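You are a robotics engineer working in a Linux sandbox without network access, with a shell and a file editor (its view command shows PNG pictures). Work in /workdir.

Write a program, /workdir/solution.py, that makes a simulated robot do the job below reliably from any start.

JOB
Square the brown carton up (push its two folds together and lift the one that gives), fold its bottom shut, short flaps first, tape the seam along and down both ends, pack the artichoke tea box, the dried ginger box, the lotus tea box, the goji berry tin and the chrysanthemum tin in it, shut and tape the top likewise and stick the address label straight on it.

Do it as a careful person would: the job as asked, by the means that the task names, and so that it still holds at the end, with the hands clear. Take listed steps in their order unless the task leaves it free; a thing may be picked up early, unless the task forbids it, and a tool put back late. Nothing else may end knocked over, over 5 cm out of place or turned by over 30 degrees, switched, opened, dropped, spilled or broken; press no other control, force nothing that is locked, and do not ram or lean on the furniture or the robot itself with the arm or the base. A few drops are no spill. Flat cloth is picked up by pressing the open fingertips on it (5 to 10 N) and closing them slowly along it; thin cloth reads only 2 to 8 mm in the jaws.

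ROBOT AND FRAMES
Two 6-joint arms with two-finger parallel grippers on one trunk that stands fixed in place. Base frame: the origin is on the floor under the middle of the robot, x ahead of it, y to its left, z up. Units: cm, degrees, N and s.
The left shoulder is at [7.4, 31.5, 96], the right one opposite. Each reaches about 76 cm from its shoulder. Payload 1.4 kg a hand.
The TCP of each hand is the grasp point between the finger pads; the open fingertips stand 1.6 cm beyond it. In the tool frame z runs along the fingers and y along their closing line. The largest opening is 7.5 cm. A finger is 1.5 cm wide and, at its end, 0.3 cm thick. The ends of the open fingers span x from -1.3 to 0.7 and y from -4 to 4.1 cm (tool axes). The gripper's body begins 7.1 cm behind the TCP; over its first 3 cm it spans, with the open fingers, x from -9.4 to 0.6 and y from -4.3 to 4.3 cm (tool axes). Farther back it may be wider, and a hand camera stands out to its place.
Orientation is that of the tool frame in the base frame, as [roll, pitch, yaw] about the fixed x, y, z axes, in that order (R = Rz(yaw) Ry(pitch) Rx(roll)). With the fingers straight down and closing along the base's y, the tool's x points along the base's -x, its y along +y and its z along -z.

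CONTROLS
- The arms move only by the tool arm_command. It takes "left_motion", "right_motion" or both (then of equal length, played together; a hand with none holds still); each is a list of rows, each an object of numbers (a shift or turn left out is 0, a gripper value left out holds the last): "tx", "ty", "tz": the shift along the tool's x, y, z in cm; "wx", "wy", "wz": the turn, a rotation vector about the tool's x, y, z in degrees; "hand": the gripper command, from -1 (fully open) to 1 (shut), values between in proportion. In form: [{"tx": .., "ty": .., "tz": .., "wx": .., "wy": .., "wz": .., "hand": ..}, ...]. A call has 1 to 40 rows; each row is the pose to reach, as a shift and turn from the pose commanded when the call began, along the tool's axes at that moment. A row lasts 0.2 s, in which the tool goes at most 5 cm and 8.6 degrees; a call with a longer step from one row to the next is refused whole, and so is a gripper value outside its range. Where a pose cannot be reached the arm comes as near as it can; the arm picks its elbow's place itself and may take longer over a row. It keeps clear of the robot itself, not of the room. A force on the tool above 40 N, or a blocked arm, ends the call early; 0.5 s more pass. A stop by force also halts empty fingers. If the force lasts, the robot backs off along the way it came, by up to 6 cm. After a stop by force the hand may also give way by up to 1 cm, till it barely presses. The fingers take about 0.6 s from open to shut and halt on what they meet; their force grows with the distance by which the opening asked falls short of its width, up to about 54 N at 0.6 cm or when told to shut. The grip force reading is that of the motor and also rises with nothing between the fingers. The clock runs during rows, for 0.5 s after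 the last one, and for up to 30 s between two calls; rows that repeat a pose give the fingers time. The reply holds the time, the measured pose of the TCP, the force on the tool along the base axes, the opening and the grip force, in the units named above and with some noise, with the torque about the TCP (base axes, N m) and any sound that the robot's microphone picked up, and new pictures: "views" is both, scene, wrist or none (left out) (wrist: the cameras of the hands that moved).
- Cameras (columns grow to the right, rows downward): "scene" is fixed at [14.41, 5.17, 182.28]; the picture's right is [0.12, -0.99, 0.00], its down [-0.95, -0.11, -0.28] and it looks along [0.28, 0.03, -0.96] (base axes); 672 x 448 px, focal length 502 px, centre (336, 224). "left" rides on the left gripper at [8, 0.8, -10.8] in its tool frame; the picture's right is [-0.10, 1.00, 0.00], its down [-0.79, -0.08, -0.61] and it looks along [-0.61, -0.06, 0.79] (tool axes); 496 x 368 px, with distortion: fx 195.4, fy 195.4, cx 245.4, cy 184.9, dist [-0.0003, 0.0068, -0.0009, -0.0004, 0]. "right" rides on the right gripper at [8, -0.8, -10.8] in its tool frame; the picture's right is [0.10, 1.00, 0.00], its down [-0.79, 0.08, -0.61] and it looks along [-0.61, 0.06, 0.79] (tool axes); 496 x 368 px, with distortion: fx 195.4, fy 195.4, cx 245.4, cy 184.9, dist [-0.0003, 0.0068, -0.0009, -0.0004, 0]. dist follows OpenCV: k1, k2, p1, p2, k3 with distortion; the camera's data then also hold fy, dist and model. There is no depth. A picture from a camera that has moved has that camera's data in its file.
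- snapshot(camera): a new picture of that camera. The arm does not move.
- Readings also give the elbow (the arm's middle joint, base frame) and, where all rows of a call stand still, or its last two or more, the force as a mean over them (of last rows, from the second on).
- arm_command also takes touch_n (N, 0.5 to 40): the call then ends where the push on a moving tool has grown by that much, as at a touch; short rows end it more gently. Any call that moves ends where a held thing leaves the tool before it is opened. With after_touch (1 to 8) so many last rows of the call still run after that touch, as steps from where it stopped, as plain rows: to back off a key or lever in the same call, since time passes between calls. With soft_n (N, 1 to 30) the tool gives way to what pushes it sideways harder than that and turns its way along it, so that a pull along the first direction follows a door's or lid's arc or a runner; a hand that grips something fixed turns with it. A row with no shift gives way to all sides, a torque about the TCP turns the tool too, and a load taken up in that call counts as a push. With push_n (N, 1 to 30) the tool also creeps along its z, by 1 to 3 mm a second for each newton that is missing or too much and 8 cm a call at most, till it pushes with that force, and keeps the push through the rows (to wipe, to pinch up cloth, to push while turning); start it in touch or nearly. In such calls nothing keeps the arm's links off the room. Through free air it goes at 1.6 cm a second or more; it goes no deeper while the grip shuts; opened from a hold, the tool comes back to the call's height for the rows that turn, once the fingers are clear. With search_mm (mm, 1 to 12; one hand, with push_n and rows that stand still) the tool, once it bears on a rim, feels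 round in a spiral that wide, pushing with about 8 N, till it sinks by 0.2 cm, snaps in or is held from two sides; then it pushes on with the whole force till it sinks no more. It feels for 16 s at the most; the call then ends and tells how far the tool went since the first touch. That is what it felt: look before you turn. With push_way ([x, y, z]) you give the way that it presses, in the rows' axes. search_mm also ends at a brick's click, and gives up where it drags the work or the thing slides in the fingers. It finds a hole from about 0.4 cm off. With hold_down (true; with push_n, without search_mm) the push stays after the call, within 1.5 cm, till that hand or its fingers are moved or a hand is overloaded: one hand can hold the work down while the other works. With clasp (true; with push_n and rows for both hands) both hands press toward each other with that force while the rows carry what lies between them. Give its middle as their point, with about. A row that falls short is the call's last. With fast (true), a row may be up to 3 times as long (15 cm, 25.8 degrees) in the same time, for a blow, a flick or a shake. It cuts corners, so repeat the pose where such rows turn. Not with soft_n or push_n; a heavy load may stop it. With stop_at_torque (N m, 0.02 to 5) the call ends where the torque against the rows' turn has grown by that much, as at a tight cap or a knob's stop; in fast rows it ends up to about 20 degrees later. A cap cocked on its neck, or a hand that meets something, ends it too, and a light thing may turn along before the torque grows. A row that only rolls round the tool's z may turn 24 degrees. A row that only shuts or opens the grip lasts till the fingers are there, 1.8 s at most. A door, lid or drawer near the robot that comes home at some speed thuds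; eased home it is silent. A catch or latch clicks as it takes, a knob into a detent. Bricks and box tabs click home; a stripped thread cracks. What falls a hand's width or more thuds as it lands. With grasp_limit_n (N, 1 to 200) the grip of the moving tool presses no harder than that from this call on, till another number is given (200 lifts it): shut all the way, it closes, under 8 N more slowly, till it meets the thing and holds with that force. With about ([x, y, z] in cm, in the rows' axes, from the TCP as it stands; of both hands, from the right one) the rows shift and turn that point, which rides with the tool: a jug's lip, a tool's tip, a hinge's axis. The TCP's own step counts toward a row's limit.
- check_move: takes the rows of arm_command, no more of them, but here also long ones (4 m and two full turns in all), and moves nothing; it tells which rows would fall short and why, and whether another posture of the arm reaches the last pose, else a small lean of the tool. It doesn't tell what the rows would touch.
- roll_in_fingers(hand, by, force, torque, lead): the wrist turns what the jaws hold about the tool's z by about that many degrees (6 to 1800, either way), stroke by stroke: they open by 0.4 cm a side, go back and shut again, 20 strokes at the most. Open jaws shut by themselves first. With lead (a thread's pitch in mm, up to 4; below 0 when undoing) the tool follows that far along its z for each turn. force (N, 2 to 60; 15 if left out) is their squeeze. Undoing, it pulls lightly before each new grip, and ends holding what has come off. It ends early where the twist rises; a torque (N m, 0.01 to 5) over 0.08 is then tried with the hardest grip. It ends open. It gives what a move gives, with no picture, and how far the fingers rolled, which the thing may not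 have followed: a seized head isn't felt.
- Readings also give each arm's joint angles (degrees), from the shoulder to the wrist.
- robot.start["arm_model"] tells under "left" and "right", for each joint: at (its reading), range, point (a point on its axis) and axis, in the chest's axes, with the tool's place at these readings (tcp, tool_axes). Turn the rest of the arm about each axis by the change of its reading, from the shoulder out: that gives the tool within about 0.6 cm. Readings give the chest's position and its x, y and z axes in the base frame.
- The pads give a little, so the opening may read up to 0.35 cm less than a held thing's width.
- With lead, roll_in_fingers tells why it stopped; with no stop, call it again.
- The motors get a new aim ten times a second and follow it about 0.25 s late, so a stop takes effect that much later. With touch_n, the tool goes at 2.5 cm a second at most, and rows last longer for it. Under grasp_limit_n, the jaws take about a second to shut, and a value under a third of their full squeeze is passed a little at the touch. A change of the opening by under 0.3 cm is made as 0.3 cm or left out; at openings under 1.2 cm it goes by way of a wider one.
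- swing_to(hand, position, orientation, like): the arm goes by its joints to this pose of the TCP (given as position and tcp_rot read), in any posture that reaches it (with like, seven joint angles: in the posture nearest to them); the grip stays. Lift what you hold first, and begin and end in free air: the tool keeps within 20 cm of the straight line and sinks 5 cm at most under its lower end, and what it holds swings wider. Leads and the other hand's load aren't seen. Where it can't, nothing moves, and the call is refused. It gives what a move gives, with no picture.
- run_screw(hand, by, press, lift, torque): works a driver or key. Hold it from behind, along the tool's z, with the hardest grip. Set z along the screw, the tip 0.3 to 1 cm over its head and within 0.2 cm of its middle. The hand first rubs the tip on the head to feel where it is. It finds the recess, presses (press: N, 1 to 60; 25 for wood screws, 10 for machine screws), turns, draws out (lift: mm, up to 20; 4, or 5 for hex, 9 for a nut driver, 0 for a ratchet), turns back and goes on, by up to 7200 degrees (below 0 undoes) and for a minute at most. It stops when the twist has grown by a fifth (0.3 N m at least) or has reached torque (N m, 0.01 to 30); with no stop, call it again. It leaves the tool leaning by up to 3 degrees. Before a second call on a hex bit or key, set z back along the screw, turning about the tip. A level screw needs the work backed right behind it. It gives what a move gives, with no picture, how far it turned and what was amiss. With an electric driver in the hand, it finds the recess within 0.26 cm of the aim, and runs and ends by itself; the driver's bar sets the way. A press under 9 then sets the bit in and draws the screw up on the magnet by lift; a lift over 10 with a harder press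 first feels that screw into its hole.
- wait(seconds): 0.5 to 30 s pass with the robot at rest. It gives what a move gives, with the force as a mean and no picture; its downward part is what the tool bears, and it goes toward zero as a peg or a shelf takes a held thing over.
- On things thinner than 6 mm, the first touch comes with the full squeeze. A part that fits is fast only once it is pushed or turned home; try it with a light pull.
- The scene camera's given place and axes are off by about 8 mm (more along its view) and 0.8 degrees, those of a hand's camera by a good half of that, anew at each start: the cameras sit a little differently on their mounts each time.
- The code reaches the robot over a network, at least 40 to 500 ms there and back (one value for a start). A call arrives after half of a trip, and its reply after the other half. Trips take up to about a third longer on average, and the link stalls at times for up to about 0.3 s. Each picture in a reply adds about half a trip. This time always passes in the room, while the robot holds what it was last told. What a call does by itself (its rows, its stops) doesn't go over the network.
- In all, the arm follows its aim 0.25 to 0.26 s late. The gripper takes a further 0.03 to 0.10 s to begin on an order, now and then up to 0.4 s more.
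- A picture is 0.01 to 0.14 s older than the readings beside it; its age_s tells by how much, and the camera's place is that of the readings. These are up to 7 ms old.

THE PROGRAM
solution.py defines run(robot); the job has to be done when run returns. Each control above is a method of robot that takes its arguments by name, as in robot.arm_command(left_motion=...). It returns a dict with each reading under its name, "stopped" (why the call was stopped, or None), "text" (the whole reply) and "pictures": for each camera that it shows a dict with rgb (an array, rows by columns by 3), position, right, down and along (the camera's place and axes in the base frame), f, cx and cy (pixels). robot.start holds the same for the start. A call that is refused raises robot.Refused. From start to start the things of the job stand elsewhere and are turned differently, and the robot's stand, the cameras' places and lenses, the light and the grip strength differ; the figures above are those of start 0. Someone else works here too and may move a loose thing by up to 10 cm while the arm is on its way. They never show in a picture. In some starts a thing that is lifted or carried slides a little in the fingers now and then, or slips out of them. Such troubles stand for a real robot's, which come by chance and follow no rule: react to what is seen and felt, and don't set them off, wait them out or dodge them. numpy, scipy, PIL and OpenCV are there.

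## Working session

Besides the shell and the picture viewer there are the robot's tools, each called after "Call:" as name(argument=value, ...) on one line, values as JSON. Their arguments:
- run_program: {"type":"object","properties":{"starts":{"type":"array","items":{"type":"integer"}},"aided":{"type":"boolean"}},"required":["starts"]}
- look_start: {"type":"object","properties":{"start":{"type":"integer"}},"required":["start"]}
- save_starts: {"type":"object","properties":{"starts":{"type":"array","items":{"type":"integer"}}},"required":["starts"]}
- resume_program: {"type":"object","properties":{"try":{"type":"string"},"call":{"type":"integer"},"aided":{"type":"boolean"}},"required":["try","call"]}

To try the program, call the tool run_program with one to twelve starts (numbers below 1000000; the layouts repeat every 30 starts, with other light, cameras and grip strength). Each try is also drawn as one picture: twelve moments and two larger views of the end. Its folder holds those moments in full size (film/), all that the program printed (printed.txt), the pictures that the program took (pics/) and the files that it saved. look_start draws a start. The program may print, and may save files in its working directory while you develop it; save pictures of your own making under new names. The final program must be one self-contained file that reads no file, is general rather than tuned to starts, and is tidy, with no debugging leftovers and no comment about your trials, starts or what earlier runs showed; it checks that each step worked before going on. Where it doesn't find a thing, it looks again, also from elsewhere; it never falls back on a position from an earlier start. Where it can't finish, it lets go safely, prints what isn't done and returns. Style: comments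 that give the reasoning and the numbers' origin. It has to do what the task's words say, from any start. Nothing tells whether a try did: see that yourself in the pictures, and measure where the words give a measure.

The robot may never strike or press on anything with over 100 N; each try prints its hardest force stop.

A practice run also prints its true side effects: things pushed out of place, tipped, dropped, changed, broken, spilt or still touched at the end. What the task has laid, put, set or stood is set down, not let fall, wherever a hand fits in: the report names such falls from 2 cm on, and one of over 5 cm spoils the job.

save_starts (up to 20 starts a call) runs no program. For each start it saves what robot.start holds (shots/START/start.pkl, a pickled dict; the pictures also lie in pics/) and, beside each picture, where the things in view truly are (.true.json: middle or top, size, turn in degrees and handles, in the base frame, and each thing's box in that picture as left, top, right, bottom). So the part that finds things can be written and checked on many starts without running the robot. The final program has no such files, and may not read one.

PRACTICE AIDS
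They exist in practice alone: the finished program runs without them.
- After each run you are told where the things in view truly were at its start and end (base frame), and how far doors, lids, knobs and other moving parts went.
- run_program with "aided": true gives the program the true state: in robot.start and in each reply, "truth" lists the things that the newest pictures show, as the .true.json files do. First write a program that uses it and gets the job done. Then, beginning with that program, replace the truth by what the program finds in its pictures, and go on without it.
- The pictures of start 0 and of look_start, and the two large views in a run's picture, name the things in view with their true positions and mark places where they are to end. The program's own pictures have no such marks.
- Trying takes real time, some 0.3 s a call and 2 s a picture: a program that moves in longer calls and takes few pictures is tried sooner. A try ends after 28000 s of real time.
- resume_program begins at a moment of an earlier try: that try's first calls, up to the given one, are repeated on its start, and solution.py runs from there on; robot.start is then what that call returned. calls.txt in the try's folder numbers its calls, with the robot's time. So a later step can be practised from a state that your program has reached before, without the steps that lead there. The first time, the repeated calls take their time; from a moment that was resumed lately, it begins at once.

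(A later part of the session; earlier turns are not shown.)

```bash
cd /workdir; cat src/a_geom.py src/b_move.py src/z_dev.py
```

```text
import math

import cv2
import numpy as np
from scipy.optimize import least_squares
from scipy.spatial.transform import Rotation

SIDES = ('left', 'right')
X, Y, Z = np.eye(3)


def vec(*v):
    return np.array(v, float)


def norm(v):
    return float(np.linalg.norm(v))


def unit(v):
    return np.asarray(v, float) / norm(v)


def sin(deg):
    return math.sin(math.radians(deg))


def cos(deg):
    return math.cos(math.radians(deg))


def wrap(deg, period=360):
    return (deg + period / 2) % period - period / 2


def heading(v):
    return math.degrees(math.atan2(v[1], v[0]))


def turn(v):
    """Rotation matrix of a rotation vector in degrees."""
    return cv2.Rodrigues(np.radians(np.asarray(v, float)))[0]


def turn_of(R):
    return np.degrees(Rotation.from_matrix(R).as_rotvec())


def nearest_rotation(M):
    u, _, vt = np.linalg.svd(M)
    return u @ vt


def frame(z, y):
    """Axes with z as given and y as near to the given one as it can be."""
    z = unit(z)
    x = unit(np.cross(y, z))
    return np.column_stack([x, np.cross(z, x), z])


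def tool(yaw=0, pitch=0, roll=0, spin=0):
    """Fingers down, then spun about themselves, raised to point ahead (pitch),
    leaned to point to the left (roll) and turned about the vertical (yaw)."""
    return turn(yaw * Z) @ turn(roll * X) @ turn(-pitch * Y) @ frame(-Z, Y) @ turn(spin * Z)


class Pose:
    """A place and its axes; 'a @ b' is b, given in a's axes."""

    def __init__(self, p=(0, 0, 0), R=None):
        self.p = np.array(p, float)
        self.R = np.eye(3) if R is None else R
        self.push = None

    def pushing(self, force, at=None):
        """This pose for a hand that is to push with a force (base axes) at a point of the tool."""
        pose = Pose(self.p, self.R)
        pose.push = (np.asarray(force, float), TIP if at is None else at)
        return pose

    def __matmul__(self, other):
        if isinstance(other, Pose):
            return Pose(self.p + self.R @ other.p, self.R @ other.R)
        return self.p + np.asarray(other, float) @ self.R.T

    def __add__(self, shift):
        return Pose(self.p + shift, self.R)

    def inv(self):
        return Pose(-self.R.T @ self.p, self.R.T)

    def toward(self, other, share):
        return Pose(self.p + share * (other.p - self.p), self.R @ turn(share * turn_of(self.R.T @ other.R)))

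    def gap(self, other):
        return norm(other.p - self.p), norm(turn_of(self.R.T @ other.R))


TIP = vec(0, 0, 1.6)  # the fingertips in the tool frame


def tip_at(point, R):
    return Pose(point - R @ TIP, R)


JOINTS = [0, 1, 3, 4, 5, 6]  # the third of the seven readings belongs to no joint


class Chain:
    """Kinematics of one arm, from the robot's own arm model."""

    def __init__(self, start, side):
        model, chest = start['arm_model'][side], np.array(start['chest position'])
        self.zero = np.array(model['at'])[JOINTS]
        self.low, self.high = np.array(model['range'])[JOINTS].T
        self.low[2] = 18  # the elbow is straight at 13 degrees; stay on one side of that
        self.points = np.array(model['point'])[JOINTS] + chest
        self.axes = np.array([unit(model['axis'][j]) for j in JOINTS])
        self.tcp = Pose(np.array(model['tcp']) + chest, nearest_rotation(np.array(model['tool_axes']).T))

    def links(self, q):
        """The tool's pose, and each joint's point and axis."""
        R, t, points, axes = np.eye(3), np.zeros(3), [], []
        for point, axis, angle in zip(self.points, self.axes, q - self.zero):
            points.append(R @ point + t)
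            axes.append(R @ axis)
            Q = turn(axis * angle)
            t, R = t + R @ (point - Q @ point), R @ Q
        return Pose(t, R) @ self.tcp, np.array(points), np.array(axes)

    def pose(self, q):
        return self.links(q)[0]

    def track(self, goal, q):
        """Joint angles for a pose, in the posture nearest to q, and what is missed (cm)."""
        q = np.array(q, float)
        for _ in range(40):
            now, points, axes = self.links(q)
            miss = np.r_[goal.p - now.p, 20 * np.radians(turn_of(goal.R @ now.R.T))]
            if norm(miss) < 0.02:
                break
            jac = np.vstack([np.cross(axes, now.p - points).T, 20 * axes.T])
            step = np.degrees(jac.T @ np.linalg.solve(jac @ jac.T + 0.3 * np.eye(6), miss))
            q = np.clip(q + step * min(1, 20 / abs(step).max()), self.low, self.high)
        return q, norm(miss)

    def solve(self, goal):
        """Joint angles for a pose, with the arm pointing at it, and what is missed."""
        base = -heading(goal @ vec(-4.4, 0, -16.6) - self.points[0])
        best = None
        for wrist in ((30, 90, 0), (-30, 90, 90), (-30, 90, -90)):
            found = self.track(goal, [base, 30, 100, *wrist])
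            if best is None or found[1] < best[1]:
                best = found
            if best[1] < 0.05:
                break
        return best

    def margin(self, q):
        return float(np.minimum(q - self.low, self.high - q).min())


# The joints act as springs (N m per radian; from how far the tool gives under a known force).
STIFFNESS = vec(80, 80, 80, 10, 10, 10)
ROW_S = 0.2


class Arms:
    """Moves the arms to poses in the base frame. The joints are soft, so the pose sent (the
    aim) lies beyond the pose wanted (the goal) by what the push and the load will bend them."""

    def __init__(self, robot, start):
        self.robot = robot
        self.chain = {s: Chain(start, s) for s in SIDES}
        self.reply = robot.start
        self.goal = {s: self.pose(s) for s in SIDES}
        self.aim = dict(self.goal)
        self.load = dict.fromkeys(SIDES)  # weight as an upward force, and its point in the tool frame

    def call(self, control, **args):
        reply = getattr(self.robot, control)(**args)
        if control != 'snapshot':
            self.reply = reply
        return reply

    def pose(self, side):
        angles = self.reply[side + '_tcp_rot']
        return Pose(self.reply[side + '_position'], Rotation.from_euler('xyz', angles, degrees=True).as_matrix())

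    def tip(self, side):
        return self.pose(side) @ TIP

    def joints(self, side):
        return np.array(self.reply[side + '_joint angles'])[JOINTS]

    def width(self, side):
        return self.reply[side + '_width']

    def aims(self, side, goals):
        chain, q, aims = self.chain[side], self.joints(side), []
        for goal in goals:
            pushes = [push for push in (goal.push, self.load[side]) if push]
            if pushes:
                q, _ = chain.track(goal, q)
                now, points, axes = chain.links(q)
                torque = sum(np.cross(axes, (now @ at - points) / 100) @ force for force, at in pushes)
                goal = chain.pose(q + np.degrees(torque / STIFFNESS)) @ now.inv() @ goal
            aims.append(goal)
        return aims

    def move(self, speed=20, spin=40, opening=None, rest=0, **args):
        """Straight lines through the poses given as left= and right= (cm/s, degrees/s).
        Returns why the robot stopped, or None."""
        goals = {s: args.pop(s) for s in SIDES if s in args}
        goals = {s: [g] if isinstance(g, Pose) else g for s, g in goals.items()}
        ways = {s: self.aims(s, g) for s, g in goals.items()}
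        rows = {s: [self.aim[s]] for s in ways}
        for k in range(max(map(len, ways.values()))):
            legs = {s: (rows[s][-1], way[min(k, len(way) - 1)]) for s, way in ways.items()}
            far, round_ = np.max([a.gap(b) for a, b in legs.values()], axis=0)
            count = max(1, math.ceil(max(far / speed, round_ / spin) / ROW_S - 1e-6))
            for s, (a, b) in legs.items():
                rows[s] += [a.toward(b, (i + 1) / count) for i in range(count)]
        rows = {s: r[1:] + r[-1:] * rest for s, r in rows.items()}
        for first in range(0, len(next(iter(rows.values()))), 40):
            part = {s: r[first:first + 40] for s, r in rows.items()}
            motions = {s + '_motion': [self.row(s, p, opening) for p in part[s]] for s in part}
            reply = self.call('arm_command', **motions, **args)
            for s in part:
                self.goal[s], self.aim[s] = goals[s][-1], part[s][-1]
                if reply['stopped'] or s + ' hand out of reach' in reply['text']:
                    self.goal[s] = self.pose(s)
                    self.aim[s], = self.aims(s, [self.goal[s]])
            if reply['stopped']:
                return reply['stopped']
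        return None

    def row(self, side, pose, opening):
        step = self.aim[side].inv() @ pose
        row = dict(zip(('tx', 'ty', 'tz', 'wx', 'wy', 'wz'), map(float, np.r_[step.p, turn_of(step.R)].round(4))))
        if opening and side in opening:
            row['hand'] = float(np.clip(1 - 2 * opening[side] / 7.5, -1, 1))
        return row

    def grip(self, side, opening, **args):
        return self.move(**{side: self.goal[side]}, opening={side: opening}, rest=2, **args)

    def by_joints(self, side, *goals):
        """Poses along the way on which the joints turn evenly from goal to goal."""
        chain, way = self.chain[side], [self.goal[side]]
        q, _ = chain.track(way[0], self.joints(side))
        for goal in goals:
            end, _ = chain.solve(goal)
            fine = [chain.pose(q + t * (end - q)) for t in np.linspace(0, 1, 81)[1:]]
            for pose, after in zip(fine, fine[1:]):
                far, round_ = way[-1].gap(after)
                if far > 3.8 or round_ > 7.5:
                    way.append(pose)
            way.append(goal)
            q = end
        return way[1:]

    def travel(self, opening=None, **goals):
        ways = {s: self.by_joints(s, *([g] if isinstance(g, Pose) else g)) for s, g in goals.items()}
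        return self.move(**ways, opening=opening)

# ---------------- development layer ----------------
import json, time, os
np.set_printoptions(suppress=True, linewidth=200)
_LOG = open('log.txt', 'w'); _DAT = open('dat.jsonl', 'w')
def print(*a):
    _LOG.write(' '.join(map(str, a)) + '\n'); _LOG.flush()
FP = {29: [20.4, 2.1, 185], 59: [14, 56.4, 167.4], 89: [26, 3.5, 181.4], 119: [17.9, -17, 178.9], 149: [16, 36.9, 176.8], 179: [17.2, 1.3, 182.7], 209: [24.4, -20.2, 177.9], 239: [30.6, -62.7, 146.9], 269: [15, -59.6, 194.8], 299: [10.7, 29.4, 207.9], 329: [21.9, 15.8, 183.9], 359: [21.5, 1.5, 181.6]}
def variant(robot):
    c = np.array(robot.start['pictures']['scene']['position'])
    return int(np.argmin([norm(c - p) for p in FP.values()]))
def f1(v): return '(' + ' '.join('%.1f' % x for x in v) + ')'
class Dev(Arms):
    def __init__(s, robot, start=None):
        res = globals().get('RESUME')
        super().__init__(robot, res['start'] if res else robot.start); s.n = 0; s.T = {}; s.take(robot.start)
        if res:
            s.n = res['n']
            for h in SIDES:
                s.aim[h] = Pose(res['cmd'][h][0], np.array(res['cmd'][h][1]))
                if res.get('load', {}).get(h): s.load[h] = tuple(map(np.array, res['load'][h]))
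                if hasattr(type(robot), 'mark'): robot.q[h] = s.chain[h].solve(s.aim[h])[0]; s.goal[h] = s.aim[h]; s.reply = robot.reply()
    def move(s, **kw):
        r = super().move(**kw)
        _DAT.write(json.dumps(dict(n=s.n, cmd={h: [s.aim[h].p.tolist(), s.aim[h].R.tolist()] for h in SIDES}, load={h: s.load[h] and [np.array(v).tolist() for v in s.load[h]] for h in SIDES})) + '\n'); _DAT.flush()
        return r
    def take(s, r):
        s.new = {t['name'].replace('brown carton ', ''): t for t in r.get('truth', [])}; s.T.update(s.new)
    def call(s, control, **kw):
        s.n += 1; r = super().call(control, **kw); s.take(r)
        extra = [l[:150] for l in r['text'].split('\n') if l and not l.startswith(('left_', 'right_', 'chest', 'clock', 'left joints', 'right joints', 'stopped'))]
        if control != 'snapshot' and (extra or r['stopped']): print('   >>', s.n, (r['stopped'] or '')[:80], *[e for e in extra if 'stops so far' not in e])
        return r
    def snap(s, *cams):
        for c in cams: r = s.call('snapshot', camera=c)
        return r
    def show(s, tag='', hands=SIDES, more=''):
        _DAT.write(json.dumps(dict(n=s.n, tag=tag, cmd={h: [s.aim[h].p.tolist(), s.aim[h].R.tolist()] for h in SIDES}, r={k: v for k, v in s.reply.items() if k not in ('pictures', 'text', 'arm_model')})) + '\n'); _DAT.flush()
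        o = '%d %s' % (s.n, tag)
        for h in hands:
            o += ' |%s %s e%.1f F%s' % (h[0], f1(s.tip(h)), s.pose(h).gap(s.goal[h])[0], str(np.round(s.reply[h + '_wrist_force']).astype(int).tolist()).replace(',', ''))
            if 0.1 < s.width(h) < 7.3: o += ' w%.2f' % s.width(h)
        print(o, more)
        if hasattr(type(s.robot), 'mark'): s.robot.mark(tag)
    def carton(s):
        c = s.T.get('brown carton')
        return 'C ' + ('%s y%.0f t%.0f ' % (f1(c['centre']), c['yaw'], c['tilt']) if c else '') + ' '.join('%s=%.0f' % (''.join(w[0] for w in n.split()), t['now']) for n, t in s.T.items() if 'now' in t and ('wall' in n and n in s.new or 'flap' in n and abs(t['now']) > 1))
    def thing(s, name):
        t = s.T.get(name)
        return '' if not t else '%s y%.0f t%.0f z%s %s' % (f1(t['centre']), t['yaw'], t['tilt'], f1(t['foot_top_z']), f1(t['handles'][0]) if 'handles' in t else '')
def look_pose(side, place, target, down):
    sg = 1 if side == 'left' else -1
    Rc = nearest_rotation(np.column_stack([[-0.10 * sg, 1, 0], [-0.79, -0.08 * sg, -0.61], [-0.61, -0.06 * sg, 0.79]]))
    return Pose(place, frame(vec(*target) - place, down)) @ Pose([8, 0.8 * sg, -10.8], Rc).inv()
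def run(robot):
    try: main(robot)
    except Exception:
        import traceback; print(traceback.format_exc()[-900:])
        if hasattr(type(robot), 'mark'): raise
```

```bash
cd /workdir; cat exp/c1.py exp/e12.py exp/e13.py exp/e14.py
```

```text
HOME = dict(left=Pose([28, 40, 100], tool(0, 20)), right=Pose([28, -40, 100], tool(0, 20)))
FAKE = lambda x: hasattr(type(x.robot), 'mark')
def theta(x):
    v = [180 - t['now'] if n == 'back wall' else t['now'] for n, t in x.new.items() if n.endswith(' wall') and 'now' in t]
    return v[0] if v else -1
def spot(px, py, yaw, z=74): return Pose([px, py, z], turn(yaw * Z))
def body(x, hint=0):
    """true frame of the tube: origin centre, x bottom->top, y long side, z front->back wall"""
    if FAKE(x): return None
    for c in ('scene', 'left', 'right'):
        x.snap(c)
        if 'brown carton' in x.new: break
    t = x.T['brown carton']; ey = turn((t['yaw'] + 180) * Z) @ X; ex = np.cross(ey, Z)
    a = min((t['tilt'], -t['tilt']), key=lambda a: abs(wrap(a - hint)))
    R = np.column_stack([ex, ey, Z]) @ turn(a * Y)
    print('   body', f1(vec(*t['centre']) + R @ Z * 7.675), 'yaw %.0f' % heading(ex), x.carton(), '' if 'brown carton' in x.new else 'STALE')
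    return Pose(vec(*t['centre']) + R @ Z * 7.675, R)
def where(x, guess, hint=0):
    if FAKE(x): return guess
    B = body(x, hint); return Pose([*B.p[:2], 74], turn((heading(B.R @ Y) - 90) * Z))
def drag(x, n):
    x.travel(opening=dict(left=0, right=0), **HOME)
    way = [spot(*w) @ Pose(7.5 * Y) for w in ((46.8, -6.5, 0), (39.5, -6.5, 0), (39.5, -11, -10), (44, -9.5, -30))[:n]]
    L = lambda K, z=0: K @ tip_at(vec(0, 7, .85 + z), tool(0, 15, -15)); R = lambda K, z=0: K @ tip_at(vec(0, -19, 1.2 + z), tool(20, 15, 15))
    K = way[0]; x.travel(left=L(K, 8), right=R(K, 8)); x.move(left=L(K, -.5), right=R(K, -.7), speed=8)
    x.move(left=[L(K).pushing(-4 * Z) for K in way], right=[R(K).pushing(-3 * Z) for K in way], speed=8, spin=15)
    K = way[-1]; x.move(left=[L(K, -.3), L(K, 10)], right=[R(K, -.3), R(K, 10)]); return where(x, K)
def erect(x, K, K2, top, hold):
    RL, RR = tool(0, 0, -30), tool(0, 0, 30)
    A = vec(0, 11.26, .15); C = vec(0, -26.74, .42); loc = lambda s: K.inv() @ x.tip(s)
    L = lambda P, f=0, d=0, K=K: (K @ tip_at(P, RL)).pushing(K.R @ vec(0, -f, -d))
    R = lambda P, f=0, d=0, K=K: (K @ tip_at(P, RR)).pushing(K.R @ vec(0, f, -d))
    x.move(left=L(A + Y + 2.5 * Z), right=R(C - Y + 2.5 * Z), speed=15, opening=dict(left=0, right=1.1), rest=2)
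    x.move(left=L(A + Y - .9 * Z), right=R(C - Y - .9 * Z), speed=5)
    if not FAKE(x): A[2], C[2] = loc('left')[2], loc('right')[2]
    x.move(left=[L(A, 3, 2), L(A, 6, 2)], right=[R(C, 3, 2), R(C, 6)], speed=5)
    A, C = loc('left'), loc('right'); span = A[1] - C[1]; x.show('touch', more='%s %s' % (f1(A), f1(C)))
    arc = lambda th: C + 15 * vec(0, cos(2) - cos(th), sin(th) - sin(2))
    def rp(th, f, d): return f * cos(math.degrees(math.atan2(15 * sin(th), 22 + 15 * cos(th)))), d + f * 15 * sin(th) / math.hypot(15 * sin(th), 22 + 15 * cos(th))
    for f in (10, 14, 17, 20):
        x.move(left=L(A, f, 2), right=R(arc(10), f), speed=6, rest=2); x.show('f%d' % f, more='th %.0f span %.2f' % (theta(x), span - (loc('left') - loc('right'))[1]))
        if theta(x) > 6: break
    for th, f in ((20, 11), (35, 8), (55, 6), (75, 5.5), (90, 5.5)):
        h, v = rp(th, f, 1.5); x.move(left=L(A, h, 2), right=R(arc(th), h, v), speed=8)
        x.show('th%d' % th, more='th %.0f dl %s dr %s' % (theta(x), f1(loc('left') - A), f1(loc('right') - arc(th))))
    x.move(left=L(A, h + 1, 1, K2), right=R(arc(90), h - 1, v, K2), speed=6, spin=10); K = K2
    x.show('shift', more='dl %s dr %s %s' % (f1(loc('left') - A), f1(loc('right') - arc(90)), x.carton()))
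    pol = lambda th, ft, fr: (ft * sin(th) + fr * cos(th), fr * sin(th) - ft * cos(th))
    x.move(left=L(A, 2, 1, K), right=R(arc(100), *pol(100, 2.5, 7), K), speed=6); x.show('th100', more=x.carton())
    x.move(left=[L(A + [0, 1, 1], K=K), L(A + [0, 4, 9], K=K)], speed=12); x.travel(left=Pose([27, 27, 98], tool(-55, 25)))
    for th, fr in ((112, 5), (125, 4), (top, 3.5)):
        x.move(right=R(arc(th), *pol(th, 2.5, fr), K), speed=8); x.show('th%d' % th, ['right'], more='dr %s %s' % (f1(loc('right') - arc(th)), x.carton()))
    x.snap('scene')
    if hold: x.call('wait', seconds=hold)
    x.move(right=[R(arc(th), 0, d, K) for th, d in ((125, 3), (112, 2), (100, 1.5), (90, 1))], speed=8); x.show('back', ['right'], x.carton())
    x.move(right=R(arc(90) + [0, -4, 4], K=K)); x.show('free', ['right'], x.carton())
    return K
def clasp_pose(side, B, g, b, cam, f=0, out=0, d=0):
    sg = 1 if side == 'left' else -1
    R = frame(-sg * Y * cos(b) - vec(-cos(g), 0, sin(g)) * sin(b), vec(sin(g), 0, cos(g)) * sg * cam)
    return (B @ tip_at(sg * (11.35 + .6 * sin(b) + out) * Y, R)).pushing(-sg * f * B.R @ Y - d * Z)
def stand_up(x, E0, E1, back, hint):
    def hold(E, phi, psi, r=4.5, tilt=None):
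        H = turn(phi * Y) @ vec(-back, 0, 15.52); t = psi if tilt is None else tilt
        return E @ tip_at(H + r * vec(-cos(psi), 0, sin(psi)), frame(vec(cos(t), 0, -sin(t)) * cos(30) + Y * sin(30), -vec(sin(t), 0, cos(t))))
    x.travel(opening=dict(right=5), right=hold(E0, 0, 0, 10.5, 30) + 2 * Z); x.move(right=hold(E0, 0, 0, 4.3, 30), speed=8)
    x.move(right=hold(E0, 0, 15, 4.3, 30), opening=dict(right=2), speed=8); x.move(right=hold(E0, 0, 30), opening=dict(right=0), rest=3); x.show('pinch', ['right'], x.carton())
    top = math.degrees(math.atan2(back, 15.52)); A = E1 @ Pose(-2 * X)
    for t in (.33, .66, 1):
        x.move(right=hold(E0.toward(A, t), top * t, 30 + 57 * t), speed=10); x.show('up%.1f' % t, ['right'], x.carton())
    x.move(right=hold(E1, top + 9, 87) + 3 * Z, speed=8, rest=3); x.show('hang', ['right']); body(x, hint - 30)
    for phi in np.linspace(top + 15, 90, 3):
        x.move(right=hold(E1, phi, 87).pushing(-1.5 * Z), speed=8); x.show('phi%.0f' % phi, ['right'], x.carton())
    x.move(right=hold(E1, 90, 87), opening=dict(right=2.5), rest=3); x.move(right=hold(E1, 90, 87, 10), speed=10); x.show('free', ['right'])
def fold(x, S, kind, goals, hold):
    """S: frame on the rim's middle"""
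    if kind == 'short': out = dict(left=Y, right=-Y); H = {s: 11.17 * out[s] - .35 * Z for s in SIDES}; f = dict.fromkeys(SIDES, 4.); r0 = 5.8; R = lambda s, a: tool(0, 18, -out[s][1] * (25 - a / 9))
    else: out = dict(left=-X, right=X); H = {s: 7.67 * out[s] for s in SIDES}; f = dict.fromkeys(SIDES, 6.); r0 = 6.2; R = lambda s, a: tool(35, 40, -30) if s == 'left' else tool(90, 45, 15)
    e = lambda s, a: -out[s] * sin(a) + Z * cos(a); n = lambda s, a: out[s] * cos(a) + Z * sin(a)
    def P(s, a, f=0, off=0, r=None):
        r = r or max(4.6, r0 - .65 * a ** 2 / 8100)
        return (S @ tip_at(H[s] + r * e(s, a) + (.5 + off) * n(s, a), R(s, a))).pushing(S.R @ (-f * n(s, a)))
    def state(s):
        d = S.inv() @ x.tip(s) - H[s]; r = math.hypot(d @ out[s], d @ Z)
        return math.degrees(math.atan2(-d @ out[s], d @ Z) + .5 / r), r
    if kind == 'short':
        x.move(right=x.goal['right'] + S.R @ Y * -15); x.travel(opening=dict(left=0, right=0), **{s: P(s, 0, off=4) for s in SIDES})
    else:
        y = S.R @ Y; x.move(left=[P('left', 0, 0, -4, 10) + 10 * y, P('left', 0, 0, 2, 9.5) + 6 * y], right=[P('right', 0, 0, -6, 10) + -14 * y, P('right', 0, 0, 2, 9) + -12 * y])
    x.move(**{s: P(s, 0, off=1.5) for s in SIDES}); x.move(**{s: P(s, 0, off=-.3) for s in SIDES}, speed=5)
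    for a in goals:
        for attempt in range(3):
            x.move(**{s: P(s, a, f[s]) for s in SIDES}, speed=7)
            lag = {s: math.radians(a - state(s)[0]) * state(s)[1] for s in SIDES}
            print(x.n, kind, a, *['%s f%.1f a%.0f r%.1f F%.0f' % (s[0], f[s], *state(s), norm(x.reply[s + '_wrist_force'])) for s in SIDES], x.carton().replace('bw=90 ', '').replace('lw=90 ', '').replace('rw=90', ''))
            if FAKE(x): break
            for s in SIDES: f[s] = np.clip(f[s] + lag[s], 2, 12)
            if max(lag.values()) < 1: break
        else:
            if a < 100: x.move(**{s: P(s, 0, off=2) for s in SIDES}); return False
    for t in hold:
        x.move(**{s: P(s, a, f[s]) for s in SIDES}, speed=7); x.call('wait', seconds=t); body(x, 90)
        x.move(**{s: [P(s, a - 25, f[s] / 2), P(s, a - 55), P(s, a - 65, off=1.5)] for s in SIDES}, speed=8); body(x, 90)
        if t != hold[-1]: x.move(**{s: [P(s, a - 50), P(s, a - 25, f[s] / 2)] for s in SIDES}, speed=8)
    x.move(**{s: P(s, 85, off=7) for s in SIDES}, speed=10); return True
def flaps(x):
    return ' '.join('%s=%.1f' % (''.join(w[0] for w in n.split()), t['now']) for n, t in x.T.items() if 'now' in t and ('back wall' in n or 'flap' in n and abs(t['now']) > 2))
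def fold_long(x, S, RL=(0, 10, -35), RR=(90, 45, 15), top=11):
    out = dict(left=-X, right=X); H = {s: 7.67 * out[s] for s in SIDES}; f = dict.fromkeys(SIDES, 4.); R = dict(left=tool(*RL), right=tool(*RR))
    e = lambda s, a: -out[s] * sin(a) + Z * cos(a); n = lambda s, a: out[s] * cos(a) + Z * sin(a)
    def P(s, a, f=0, off=0, r=None):
        r = r or 6 - 1.2 * a ** 2 / 8100
        return (S @ tip_at(H[s] + r * e(s, a) + ((.9 if s == 'left' else .5) * cos(a) + .3 * sin(a) + off) * n(s, a), R[s])).pushing(S.R @ (-f * n(s, a)))
    def state(s):
        d = S.inv() @ x.tip(s) - H[s]; r = math.hypot(d @ out[s], d @ Z)
        return math.degrees(math.atan2(-d @ out[s], d @ Z) + .6 / r), r
    y = S.R @ Y; x.move(left=[P('left', 0, 0, -4, 10) + 10 * y, P('left', 0, 0, 2, 9.5) + 6 * y], right=[P('right', 0, 0, -6, 10) + -14 * y, P('right', 0, 0, 2, 9) + -12 * y])
    x.move(**{s: P(s, 0, off=1.5) for s in SIDES}); x.move(**{s: P(s, 0, off=-.3) for s in SIDES}, speed=5)
    now = dict.fromkeys(SIDES, 0)
    for k in range(11):
        a = {s: min(90, now[s] + 12, min(now.values()) + 20) for s in SIDES}
        x.move(**{s: P(s, a[s], f[s]) for s in SIDES}, speed=7)
        now = a if FAKE(x) else {s: state(s)[0] for s in SIDES}
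        print(x.n, *['%s>%.0f f%.1f a%.0f r%.1f' % (s[0], a[s], f[s], *state(s)) for s in SIDES], flaps(x))
        for s in SIDES: f[s] = np.clip(f[s] + (a[s] - now[s]) * .13, 2, top)
        if min(now.values()) > 86: break
    ok = min(now.values()) > 86; a = min(now.values())
    if ok: x.call('wait', seconds=2); body(x, 90)
    x.move(**{s: [P(s, a * .7, f[s] / 2), P(s, a * .4), P(s, a * .3, off=2), P(s, a * .3, off=2) + 6 * Z] for s in SIDES}, speed=10)
    return ok
def hold_both(x, S, y=-8, pitch=60):
    R = tool(90, pitch); P = lambda z, f=0: (S @ tip_at(vec(0, y, z), R)).pushing(-f * Z)
    x.move(right=P(9), opening=dict(right=7.5)); x.move(right=P(4.5), speed=8)
    for z, w, f in ((2.5, 6, 5), (1.2, 4, 8), (.4, 3, 10)):
        x.move(right=P(z, f), opening=dict(right=w), speed=5, rest=2); x.show('hold', ['right'], flaps(x))
HAND = Pose([-18.5, 3.1, -1], frame([sin(10), 0, -cos(10)], -Y)); ROLLER = HAND.inv().p
def take_gun(x):
    x.travel(left=Pose([30, 40, 102], tool(45, 10))); x.snap('scene', 'left')
    t = x.T['red tape gun']; G0 = Pose(t['centre'], turn(t['yaw'] * Z)) @ Pose([14.1, -4.9, 0])
    x.travel(left=G0 @ HAND + 9 * Z, opening=dict(left=5)); x.move(left=G0 @ HAND, speed=8); x.grip('left', 0)
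    x.load['left'] = (4.9 * Z, HAND.inv() @ vec(-15.5, 3.8, 0)); x.move(left=G0 @ HAND + 14 * Z, speed=10); x.show('lift', ['left'], x.thing('red tape gun'))
    if FAKE(x): x.robot.nogun = True
def gun_pose(S, P, lean, f=(0, 0, 0)):
    """roller centre at P (carton frame); lean>0: handle leads (toward +Y)"""
    uu = -Z * cos(lean) - Y * sin(lean); return (S @ Pose(P, np.column_stack([uu, np.cross(-X, uu), -X])) @ HAND).pushing(S.R @ vec(*f), ROLLER)
def main(robot):
    x = Dev(robot); V = variant(robot)
    if V == 5:
        x.travel(left=HOME['left'], right=look_pose('right', vec(44, -12, 97), (73, -7, 88), Z)); x.snap('right')
    K = drag(x, 3); K = erect(x, K, spot(41, -8, -10), 135, 8)
    x.travel(right=Pose([27, -32, 100], tool(55, 25))); K = where(x, K)
    stand_up(x, K @ Pose(12.55 * X), spot(41, -4.4, -30) @ Pose(-7.85 * X), 17.6, 90); K = where(x, spot(41, -4.4, -27), 90)
    fold(x, K + 17.6 * Z, 'short', (12, 35, 60, 85, 110, 135, 150, 165), (3,)); K = where(x, K, 90)
    if not fold_long(x, K + 17.6 * Z):
        x.travel(**HOME); K = where(x, K, 90); return
    K = where(x, K, 90); hold_both(x, K + 17.6 * Z); take_gun(x)
    x.travel(left=[Pose([33, 33, 104], turn(-25 * Y) @ x.goal['left'].R), gun_pose(K + 17.6 * Z, vec(0, 6, 8), 10)]); x.show('over', ['left'], x.thing('red tape gun')); x.snap('scene', 'right')
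def news(x):
    x.snap('scene'); return ' '.join('%s:%s' % (n, {k: v for k, v in t.items() if k not in ('name', 'box')}) for n, t in x.new.items() if 'tape' in n and 'gun' not in n)
def main(robot):
    x = Dev(robot); x.move(left=x.goal['left'] + 4 * Z, right=x.pose('right') + 8 * Z, speed=8, opening=dict(right=7.5))
    K = where(x, spot(39.4, -1.4, -48), 90); S = K + 17.6 * Z
    R = tool(90, 55); P = lambda z, f=0, c=0: (S @ tip_at(vec(c, -8.5, z), R)).pushing(-f * Z)
    x.move(right=P(8)); x.move(right=P(4.2), speed=6); x.show('in', ['right'], flaps(x))
    for z, w, f in ((3, 7, 7), (1.6, 6, 12), (.3, 5, 14), (.3, 3.5, 13)):
        x.move(right=P(z, f), opening=dict(right=w), speed=5, rest=2); x.show('hold', ['right'], flaps(x))
    K = where(x, K, 90); S = K + 17.6 * Z
    G = lambda y, z, lean, f=(0, 0, 0): gun_pose(S, vec(0, y, z + 1.6), lean, f)
    x.move(left=G(2, 2, 10), speed=10)
    def show(t): x.snap('scene'); x.show(t, ['left'], f1(S.inv() @ (x.pose('left') @ ROLLER)) + ' ' + flaps(x) + ' ' + x.thing('brown carton'))
    show('over'); x.move(left=G(2, -.3, 10), speed=4); x.move(left=G(2, 0, 10, (0, 0, -8)), speed=4, rest=2); show('press')
    x.move(left=G(9, 0, 10, (0, 1, -8)), speed=4); show('draw'); print(news(x)); x.snap('right')
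    x.move(left=G(9, 4, 10), speed=4); show('up'); x.snap('right')
def main(robot):
    x = Dev(robot); S = spot(39.4, -1.3, -48) + 17.6 * Z
    G = lambda y, z, lean, f=(0, 0, 0): gun_pose(S, vec(0, y, z + 1.6), lean, f)
    def show(t, *c): x.snap('scene', *c); x.show(t, ['left'], f1(S.inv() @ (x.pose('left') @ ROLLER)) + ' ' + flaps(x) + ' ' + x.thing('brown carton')[:26])
    x.move(left=G(2, 2, 10), speed=10); x.move(left=G(2, .3, 10), speed=4); x.move(left=G(2, .5, 10, (0, 0, -5)), speed=4, rest=2)
    x.move(left=G(9.5, .5, 35, (0, 1, -5)), speed=4, spin=20); show('draw')
    arc = lambda t, lean, f: G(11.35 + 1.25 * sin(t), .5 - 1.25 + 1.25 * cos(t), lean, (0, -f * sin(t), -f * cos(t)))
    x.move(left=[arc(0, 45, 5), arc(45, 55, 4), arc(90, 60, 3)], speed=3, spin=15); show('edge')
    x.move(left=G(12.6, -6, 65, (0, -3, -1)), speed=3); show('down')
    x.move(left=G(16, -6, 65), speed=3); show('off'); x.move(left=[G(17, 5, 45), G(15, 10, 10)], speed=8); show('away')
    x.move(right=x.pose('right') + 2 * Z, speed=4); x.move(right=x.goal['right'] + 6 * Z); show('let go')
    x.travel(right=Pose([30, -38, 100], tool(35, 50))); K = where(x, S + -17.6 * Z, 90); S = K + 17.6 * Z
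    x.move(left=[G(-15, 8, -10), G(-14.5, -6, -20)], speed=12); x.move(left=G(-12.6, -6, -20, (0, 1, 0)), speed=2, rest=2); show('wall', 'right')
    x.move(left=G(-12.6, -1, -20, (0, 1, 0)), speed=3); show('up', 'right')
    x.move(left=[G(-12.2, 0, -10, (0, 1, -2)), G(-11, .5, 0, (0, 1, -4))], speed=3); show('top')
    x.move(left=G(4, .5, 10, (0, 1, -5)), speed=4); show('seam'); x.move(left=G(4, 6, 10), speed=6); x.move(left=G(14, 12, 10)); show('end', 'right')
```

View /workdir/start0/pics/000_scene.png

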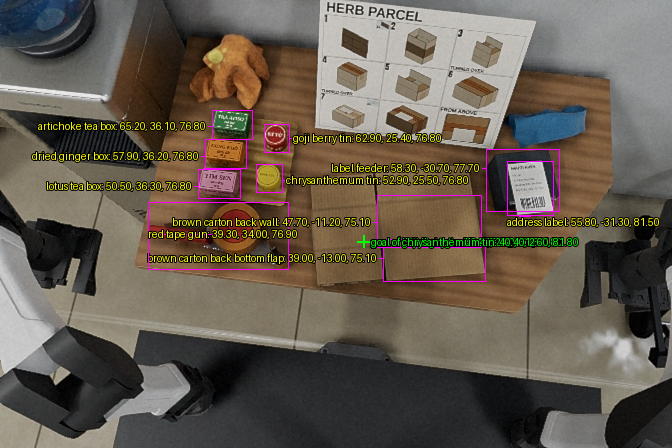

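```bash
cd /workdir; cat runs/023_start179/log.txt; ls runs/023_start179 runs/023_start179/pics; cat tmp/crop.py tmp/kin.py tmp/fake.py tmp/res.py; cat start0/pics/000_scene.true.json 2>/dev/null | head -c 6000; ls start0/pics
```

```text
   >> 123  heard: rip
   >> 124  heard: rip, rip, rip
125 draw |l (54.6 8.9 110.4) e0.6 F[-3 0 -2] w2.17 (0.4 11.0 1.7) rbf=91.8 fbf=90.4 bbf=90.0 bw=88.9 lbf=92.8 (34.4 4.5 86.6) y-138 t90 
127 edge |l (59.7 13.4 104.8) e1.9 F[-4 1 -1] w2.17 (-0.8 10.3 2.0) rbf=91.8 fbf=90.4 bbf=90.0 bw=88.9 lbf=92.8 (33.8 4.2 86.9) y-138 t89 
   >> 128  heard: rip
129 down |l (60.4 14.0 100.7) e3.5 F[-3 0 5] w2.20 (-1.0 9.6 0.6) rbf=91.8 fbf=90.4 bbf=90.1 bw=88.9 lbf=92.8 (34.4 4.5 86.6) y-138 t90 
   >> 130  heard: rip
131 off |l (64.3 17.5 98.8) e1.1 F[0 0 -5] w2.17 (0.3 16.3 -3.9) rbf=91.8 fbf=90.4 bbf=90.3 bw=88.9 lbf=92.6 (33.7 4.1 87.0) y-139 t89 
   >> 132  heard: snap
133 away |l (52.5 7.0 122.1) e0.4 F[-6 1 -9] w2.17 (0.4 15.5 12.0) rbf=91.8 fbf=90.4 bbf=90.3 bw=88.9 lbf=92.6 (33.7 4.1 87.0) y-139 t89 
136 let go |l (52.5 7.0 122.2) e0.5 F[0 1 -4] w2.17 (0.4 15.5 12.0) rbf=91.8 fbf=90.4 bbf=90.3 bw=88.9 lbf=92.6 (34.4 4.5 86.6) y-139 t90 
   body (39.4 -1.3 86.6) yaw -49 C (34.4 4.5 86.6) y-139 t90 rbf=92 rw=91 fbf=90 bbf=90 bw=89 lbf=93 
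142 wall |l (25.0 -17.4 103.5) e0.3 F[0 -1 -5] w2.17 (-0.0 -12.2 -4.1) rbf=91.8 fbf=90.4 bbf=90.3 bw=88.9 lbf=92.6 (34.6 4.7 86.6) y-139 t90 
145 up |l (25.1 -17.2 108.2) e0.5 F[-1 1 -5] w2.17 (-0.1 -11.9 0.7) rbf=91.8 fbf=90.4 bbf=90.3 bw=88.9 lbf=92.6 (34.8 4.9 86.6) y-139 t90 
147 top |l (30.6 -11.8 108.9) e3.0 F[2 -7 -3] w2.17 (-2.0 -9.8 -0.5) rbf=91.7 fbf=90.4 bbf=90.3 bw=88.9 lbf=92.6 (36.3 6.4 86.6) y-141 t90 
149 seam |l (44.0 0.4 108.3) e3.9 F[0 -3 -2] w2.17 (-3.0 4.4 -1.4) rbf=91.6 fbf=90.4 bbf=90.2 bw=88.9 lbf=92.6 (50.4 12.0 86.6) y-156 t90
153 end |l (51.8 6.3 124.7) e1.0 F[-6 1 -10] w2.17 (0.4 14.7 14.5) rbf=91.6 fbf=90.4 bbf=90.2 bw=88.9 lbf=92.6 (50.5 12.0 86.6) y-156 t90
runs/023_start179:
calls.txt
dat.jsonl
film
film.png
log.txt
pics
printed.txt
solution.py

runs/023_start179/pics:
157_scene.json
157_scene.png
159_scene.json
159_scene.png
161_scene.json
161_scene.png
163_scene.json
163_scene.png
165_scene.json
165_scene.png
168_scene.json
168_scene.png
170_scene.json
170_scene.png
173_scene.json
173_scene.png
174_right.json
174_right.png
176_scene.json
176_scene.png
177_right.json
177_right.png
179_scene.json
179_scene.png
181_scene.json
181_scene.png
184_scene.json
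184_scene.png
185_right.json
185_right.png
import cv2,numpy as np,sys,glob,os
# crop.py run cols scale x0 y0 w h [filter]
run,cols,sc=sys.argv[1],int(sys.argv[2]),float(sys.argv[3]); x0,y0,w,h=map(int,sys.argv[4:8]); flt=sys.argv[8] if len(sys.argv)>8 else 'scene'
fs=sorted(glob.glob('/workdir/runs/%s/pics/*%s*.png'%(run,flt))); sl=sys.argv[9] if len(sys.argv)>9 else ':'; fs=eval('fs[%s]'%sl) if ':' in sl else [fs[i] for i in eval('[%s]'%sl)]
ims=[]
for f in fs:
    im=cv2.imread(f); im=im if 'scene' in f else im[::-1,::-1]
    im=cv2.resize(im[y0:y0+h,x0:x0+w],None,fx=sc,fy=sc,interpolation=cv2.INTER_CUBIC if sc>1 else cv2.INTER_AREA); cv2.putText(im,os.path.basename(f)[:5],(2,11),0,.4,(0,255,255)); ims.append(im)
ims+=[ims[0]*0]*(-len(ims)%cols)
cv2.imwrite('/workdir/tmp/a.png',np.vstack([np.hstack(ims[i:i+cols]) for i in range(0,len(ims),cols)]))
import pickle,numpy as np,itertools
exec(open('/workdir/src/a_geom.py').read())
_s=pickle.load(open('/workdir/shots/29/start.pkl','rb')); CH={h:Chain(_s,h) for h in SIDES}
def box(a,b): return np.array([[x,y,z] for x in(a[0],b[0]) for y in(a[1],b[1]) for z in(a[2],b[2])],float)
def parts(w):
    h=w/2; P=[]
    for s in(1,-1): P.append(np.array([[x,s*(h+t),1.6] for x in(-1.0,.6) for t in(0,.3)]+[[x,s*(h+t),-6.6] for x in(-7,.8) for t in(0,1.8)]))
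    P+=[box((-9.4,-4.3,-10.1),(.6,4.3,-7.1)),box((-7.5,-3,-19.5),(-1.4,3,-10))]
    P.append(box((-2.1,-2.1,-2.4),(2.1,2.1,0))@np.array([[0,1,0],[-.79,0,-.61],[-.61,0,.79]])+[8,0,-10.8]); P.append(box((0,-1,-13.5),(8,1,-12)))
    return P
def dense(P): return np.unique(np.vstack([P]+[(P[:,None]*t+P[None]*(1-t)).reshape(-1,3) for t in(.25,.5)]).round(1),axis=0)
_H={}
def balls(h,q,w=0,skip=2.5):
    if (w,skip) not in _H: g=np.vstack([dense(p) for p in parts(w)]); _H[w,skip]=g[g[:,2]<1.6-skip]
    T,P,A=CH[h].links(q); W=T@np.array([-4.45,0,-16.6]); g=T@_H[w,skip]
    return np.vstack([np.c_[g,np.zeros(len(g))]]+[[np.r_[a+(b-a)*t,r] for t in np.linspace(0,1,7)[k:]] for a,b,r,k in [(P[1],P[2],4.5,3),(P[2],P[3],4.5,0),(P[3],W,4.,0)]])
def dist(b,pose,e):
    d=abs(pose.inv()@b[:,:3])-e; return (np.linalg.norm(np.maximum(d,0),axis=1)+np.minimum(d.max(1),0)-b[:,3]).min()
def scene(dx=0,dy=0,gun=True):
    o=dict(feeder=([60.3,-31.5,77.75],[6,6,3.75]),label=([56,-31.5,81.5],[5.7,5,.3]),goods=([57.8,26.7,76.4],[9.9,8.7,2.4]),table=([60,0,72],[30,50,2]))
    if gun: o.update(roll=([40.4,25.3,76.9],[5.2,5.2,2.9]),nose=([35.3,17,76.9],[2.2,3.4,2.9]),handle=([37.5,38,76.9],[1.2,6.5,1.5]))
    o={k:(Pose(vec(*c)+[dx,dy,0]),vec(*e)) for k,(c,e) in o.items()}
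    R=turn(17*Y); o['board']=(Pose(vec(68+dx,-6.7+dy,74)+R@vec(1,0,16),R),vec(1,21.5,16)); o['plate']=(Pose([4.5,0,87]),vec(12,42,2.5))
    return o
def path(h,poses,obst,w=0,extra=None):
    q,e=CH[h].solve(poses[0]); m=99; worst=(99,''); Q=[]
    for i,p in enumerate(poses):
        q,e=CH[h].track(p,q); Q.append(q)
        if e>.1: return -e,(-9,'reach%d'%i),Q
        m=min(m,CH[h].margin(q)); b=balls(h,q,w)
        for k,(P,E) in list(obst.items())+(list(extra(i).items()) if extra else []): worst=min(worst,(round(dist(b,P,E),1),k))
    return m,worst,Q
"""offline stand-in: python tmp/fake.py START [draw tags]: kinematics + clearance only"""
import sys,pickle,json,os,importlib.util,numpy as np,cv2
os.makedirs('/workdir/tmp/fk',exist_ok=True); os.chdir('/workdir/tmp/fk')
sp=importlib.util.spec_from_file_location('sol','/workdir/solution.py'); S=importlib.util.module_from_spec(sp); sp.loader.exec_module(S)
from scipy.spatial.transform import Rotation
S.STIFFNESS=S.STIFFNESS*1e4
OBST=dict(feeder=([60.3,-31.5,77.75],[6,6,3.75]),label=([57.7,-31.5,81.5],[5.7,3.8,.05]),goods=([57.8,26.7,76.4],[9.9,8.7,2.4]),roll=([40.4,25.3,76.9],[5.2,5.2,2.9]),nose=([35.3,17,76.9],[2.2,3.4,2.9]),handle=([37.5,38,76.9],[1.2,6.5,1.5]))
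def box(a,b): return np.array([[x,y,z] for x in(a[0],b[0]) for y in(a[1],b[1]) for z in(a[2],b[2])],float)
def parts(w):
    h=w/2; P=[]
    for s in(1,-1): P.append(np.array([[x,s*(h+t),1.6] for x in(-1.0,.6) for t in(0,.3)]+[[x,s*(h+t),-6.6] for x in(-7,.8) for t in(0,1.8)]))
    P+=[box((-9.4,-4.3,-10.1),(.6,4.3,-7.1)),box((-7.5,-3,-19.5),(-1.4,3,-10))]
    P.append(box((-2.1,-2.1,-2.4),(2.1,2.1,0))@np.array([[0,1,0],[-.79,0,-.61],[-.61,0,.79]])+[8,0,-10.8]); P.append(box((0,-1,-13.5),(8,1,-12)))
    return P
def dense(P):
    return np.vstack([P]+[(P[:,None]*t+P[None]*(1-t)).reshape(-1,3) for t in(.25,.5)])
class Refused(Exception): pass
class Fake:
    Refused=Refused
    def __init__(s,n):
        s.start=pickle.load(open('/workdir/shots/%d/start.pkl'%n,'rb')); s.start['truth']=sum([json.load(open('/workdir/shots/%d/pics/000_scene.true.json'%k))['things'] for k in(29,27)],[])
        s.K={h:S.Chain(s.start,h) for h in S.SIDES}; s.q={h:np.array(s.start[h+'_joint angles'])[S.JOINTS] for h in S.SIDES}; s.w={h:7.5 for h in S.SIDES}; s.t=0; s.n=0; s.ims=[]; s.extra=[]; s.nogun=False; s.tags=sys.argv[2:]
    def body(s,h):
        T,P,A=s.K[h].links(s.q[h]); W=T@np.array([-4.45,0,-16.6])
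        return [T@p for p in parts(s.w[h])],[(P[1],P[2],4.5),(P[2],P[3],4.5),(P[3],W,4.5)]
    def balls(s,h):
        G,C=s.body(h); g=np.unique(np.vstack([dense(p) for p in G]).round(1),axis=0)
        return np.vstack([np.c_[g,np.zeros(len(g))]]+[[np.r_[a+(b-a)*t,r] for t in np.linspace(0,1,7)] for a,b,r in C])
    def check(s,W):
        B={h:s.balls(h) for h in S.SIDES}
        for h,b in B.items():
            on=b[:,0]>29; W[h+' table']=min(W.get(h+' table',99),(b[on,2]-b[on,3]-74).min()+2.6 if on.any() else 99)
            b2=b[np.linalg.norm(b[:,:2]-s.K[h].points[0][:2],axis=1)>12]
            W[h+' plate']=min(W.get(h+' plate',99),(np.linalg.norm(np.maximum(abs(b2[:,:3]-[4.5,0,87])-[12,42,2.5],0),axis=1)-b2[:,3]).min())
            m=(b[:,1]<16)&(b[:,1]>-30)&(b[:,2]<108); W[h+' board']=min(W.get(h+' board',99),(68+(b[m,2]-74)*.3-b[m,0]-b[m,3]).min() if m.any() else 99)
            for nm,(c,e) in OBST.items():
                if nm in('roll','nose','handle') and s.nogun: continue
                d=abs(b[:,:3]-c)-e; W[h+' '+nm]=min(W.get(h+' '+nm,99),(np.linalg.norm(np.maximum(d,0),axis=1)+np.minimum(d.max(1),0)-b[:,3]).min()+1.3)
            W[h+' joint']=min(W.get(h+' joint',99),s.K[h].margin(s.q[h])-1)
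        a,b=B['left'],B['right']; from scipy.spatial.distance import cdist
        W['arms']=min(W.get('arms',99),(cdist(a[:,:3],b[:,:3])-a[:,3:]-b[:,3]).min()-1)
    def reply(s,text='',stopped=None):
        r=dict(s.start,text=text,stopped=stopped,clock=s.t)
        for h in S.SIDES:
            T=s.K[h].pose(s.q[h]); r[h+'_position']=T.p.tolist(); r[h+'_tcp_rot']=Rotation.from_matrix(T.R).as_euler('xyz',degrees=True).tolist(); r[h+'_joint angles']=np.insert(s.q[h],2,0).tolist(); r[h+'_width']=s.w[h]
        return r
    def snapshot(s,camera): s.n+=1; return s.reply()
    def wait(s,seconds): s.n+=1; s.t+=seconds; return s.reply()
    def arm_command(s,left_motion=None,right_motion=None,touch_n=None,**kw):
        s.n+=1; M={h:m for h,m in(('left',left_motion),('right',right_motion)) if m}; T0={h:s.K[h].pose(s.q[h]) for h in M}; last=dict(T0); W={}; text=''; stop=None
        for i in range(len(next(iter(M.values())))):
            for h in M:
                r=M[h][i]; T=T0[h]@S.Pose([r['tx'],r['ty'],r['tz']],S.turn([r['wx'],r['wy'],r['wz']])); d,a=last[h].gap(T); last[h]=T
                if d>5 or a>8.6: raise Refused('long row %s %.1f %.1f'%(h,d,a))
                if touch_n and (T@S.TIP)[2]<74: T=T+[0,0,74-(T@S.TIP)[2]]; stop='touch'
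                q,e=s.K[h].track(T,s.q[h])
                if abs(q-s.q[h]).max()>25: text+='%s jump %s\n'%(h,(q-s.q[h]).round())
                s.q[h]=q
                if e>.1 and 'out of reach' not in text: text+='%s hand out of reach row %d %.1f q%s\n'%(h,i,e,q.round())
                if 'hand' in r: s.w[h]=max((1-r['hand'])*3.75,2.2 if len(M[h])==3 and r['tx']==r['tz']==0 else 0)
            s.t+=.2; s.check(W)
            if stop: break
        s.t+=.8; off=lambda k: 2.6 if 'table' in k else 1.3 if k.split()[-1] in OBST else 0; bad=' '.join('%s=%.1f'%(k,v-off(k)) for k,v in W.items() if v<2)
        return s.reply(text+('CLEAR '+bad if bad else ''),stop)
    def mark(s,tag):
        if tag not in s.tags: return
        im=np.full((440,1300,3),255,np.uint8); k=4.4
        views=[lambda P:np.c_[250-P[:,1]*k,400-P[:,0]*k],lambda P:np.c_[740-P[:,1]*k,400-(P[:,2]-60)*k],lambda P:np.c_[960+P[:,0]*k,400-(P[:,2]-60)*k]]
        for v in views:
            def hull(P,c): cv2.polylines(im,[cv2.convexHull(np.int32(v(np.array(P,float))))],True,c,1,cv2.LINE_AA)
            for B in (box((30,-45,72),(75,48,74)),box((-7,-42,85),(16.5,42,89)),box((54,-37.5,74),(66,-25.5,81.5)),box((48,16,74),(68,37,78.8))): hull(B,(170,170,170))
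            for P in s.extra: hull(P,(0,130,200))
            for h,c in(('left',(200,0,0)),('right',(0,0,200))):
                G,C=s.body(h)
                for P in G: hull(P,c)
                for a,b,r in C: hull([e+r*np.array(d)/np.linalg.norm(d) for e in(a,b) for d in np.ndindex(3,3,3) for d in[np.array(d)-1] if d.any()],c)
        cv2.putText(im,'%d %s'%(s.n,tag),(5,15),0,.5,(0,0,0)); s.ims.append(im)
if __name__=='__main__':
    for n in sys.argv[1].split(','):
        f=Fake(int(n)); S._LOG.seek(0); S._LOG.truncate()
        try: S.run(f)
        finally:
            L=open('log.txt').read().split('\n'); print('==',n,'t=%.0f'%f.t,'calls',f.n); o=[];
            import re; last=set()
            for i,a in enumerate(L):
                if a.startswith('   >>') and ('CLEAR' in a or 'reach' in a or 'jump' in a):
                    k=set(re.findall(r'[a-z ]+=|reach|jump',a.replace('CLEAR','.').replace('touch','')))
                    if k-last: print(a[3:150],'<'+next((b for b in L[i:] if b[:1].isdigit()),'')[:14]+'>')
                    last=k
            if f.ims: cv2.imwrite('/workdir/tmp/a.png',np.vstack(f.ims[:6]))
import sys,json,pickle,re,os,numpy as np
run,call=sys.argv[1],int(sys.argv[2])
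D=[json.loads(l) for l in open('/workdir/runs/%s/dat.jsonl'%run)]; d=[d for d in D if d['n']<=call][-1]; ld=[d for d in D if d['n']<=call and 'load' in d]
n=int(re.search(r'start(\d+)',run).group(1)); n=n if os.path.exists('/workdir/shots/%d'%n) else n%30
s=pickle.load(open('/workdir/shots/%d/start.pkl'%n,'rb'))
print('RESUME =',repr(json.loads(json.dumps(dict(n=call,cmd=d['cmd'],load=ld[-1]['load'] if ld else {},start={k:s[k] for k in('arm_model','chest position')}),default=lambda a:a.tolist()))))
print('aims from call',d['n'],file=sys.stderr)
000_left.json
000_left.png
000_right.json
000_right.png
000_scene.json
000_scene.png
```

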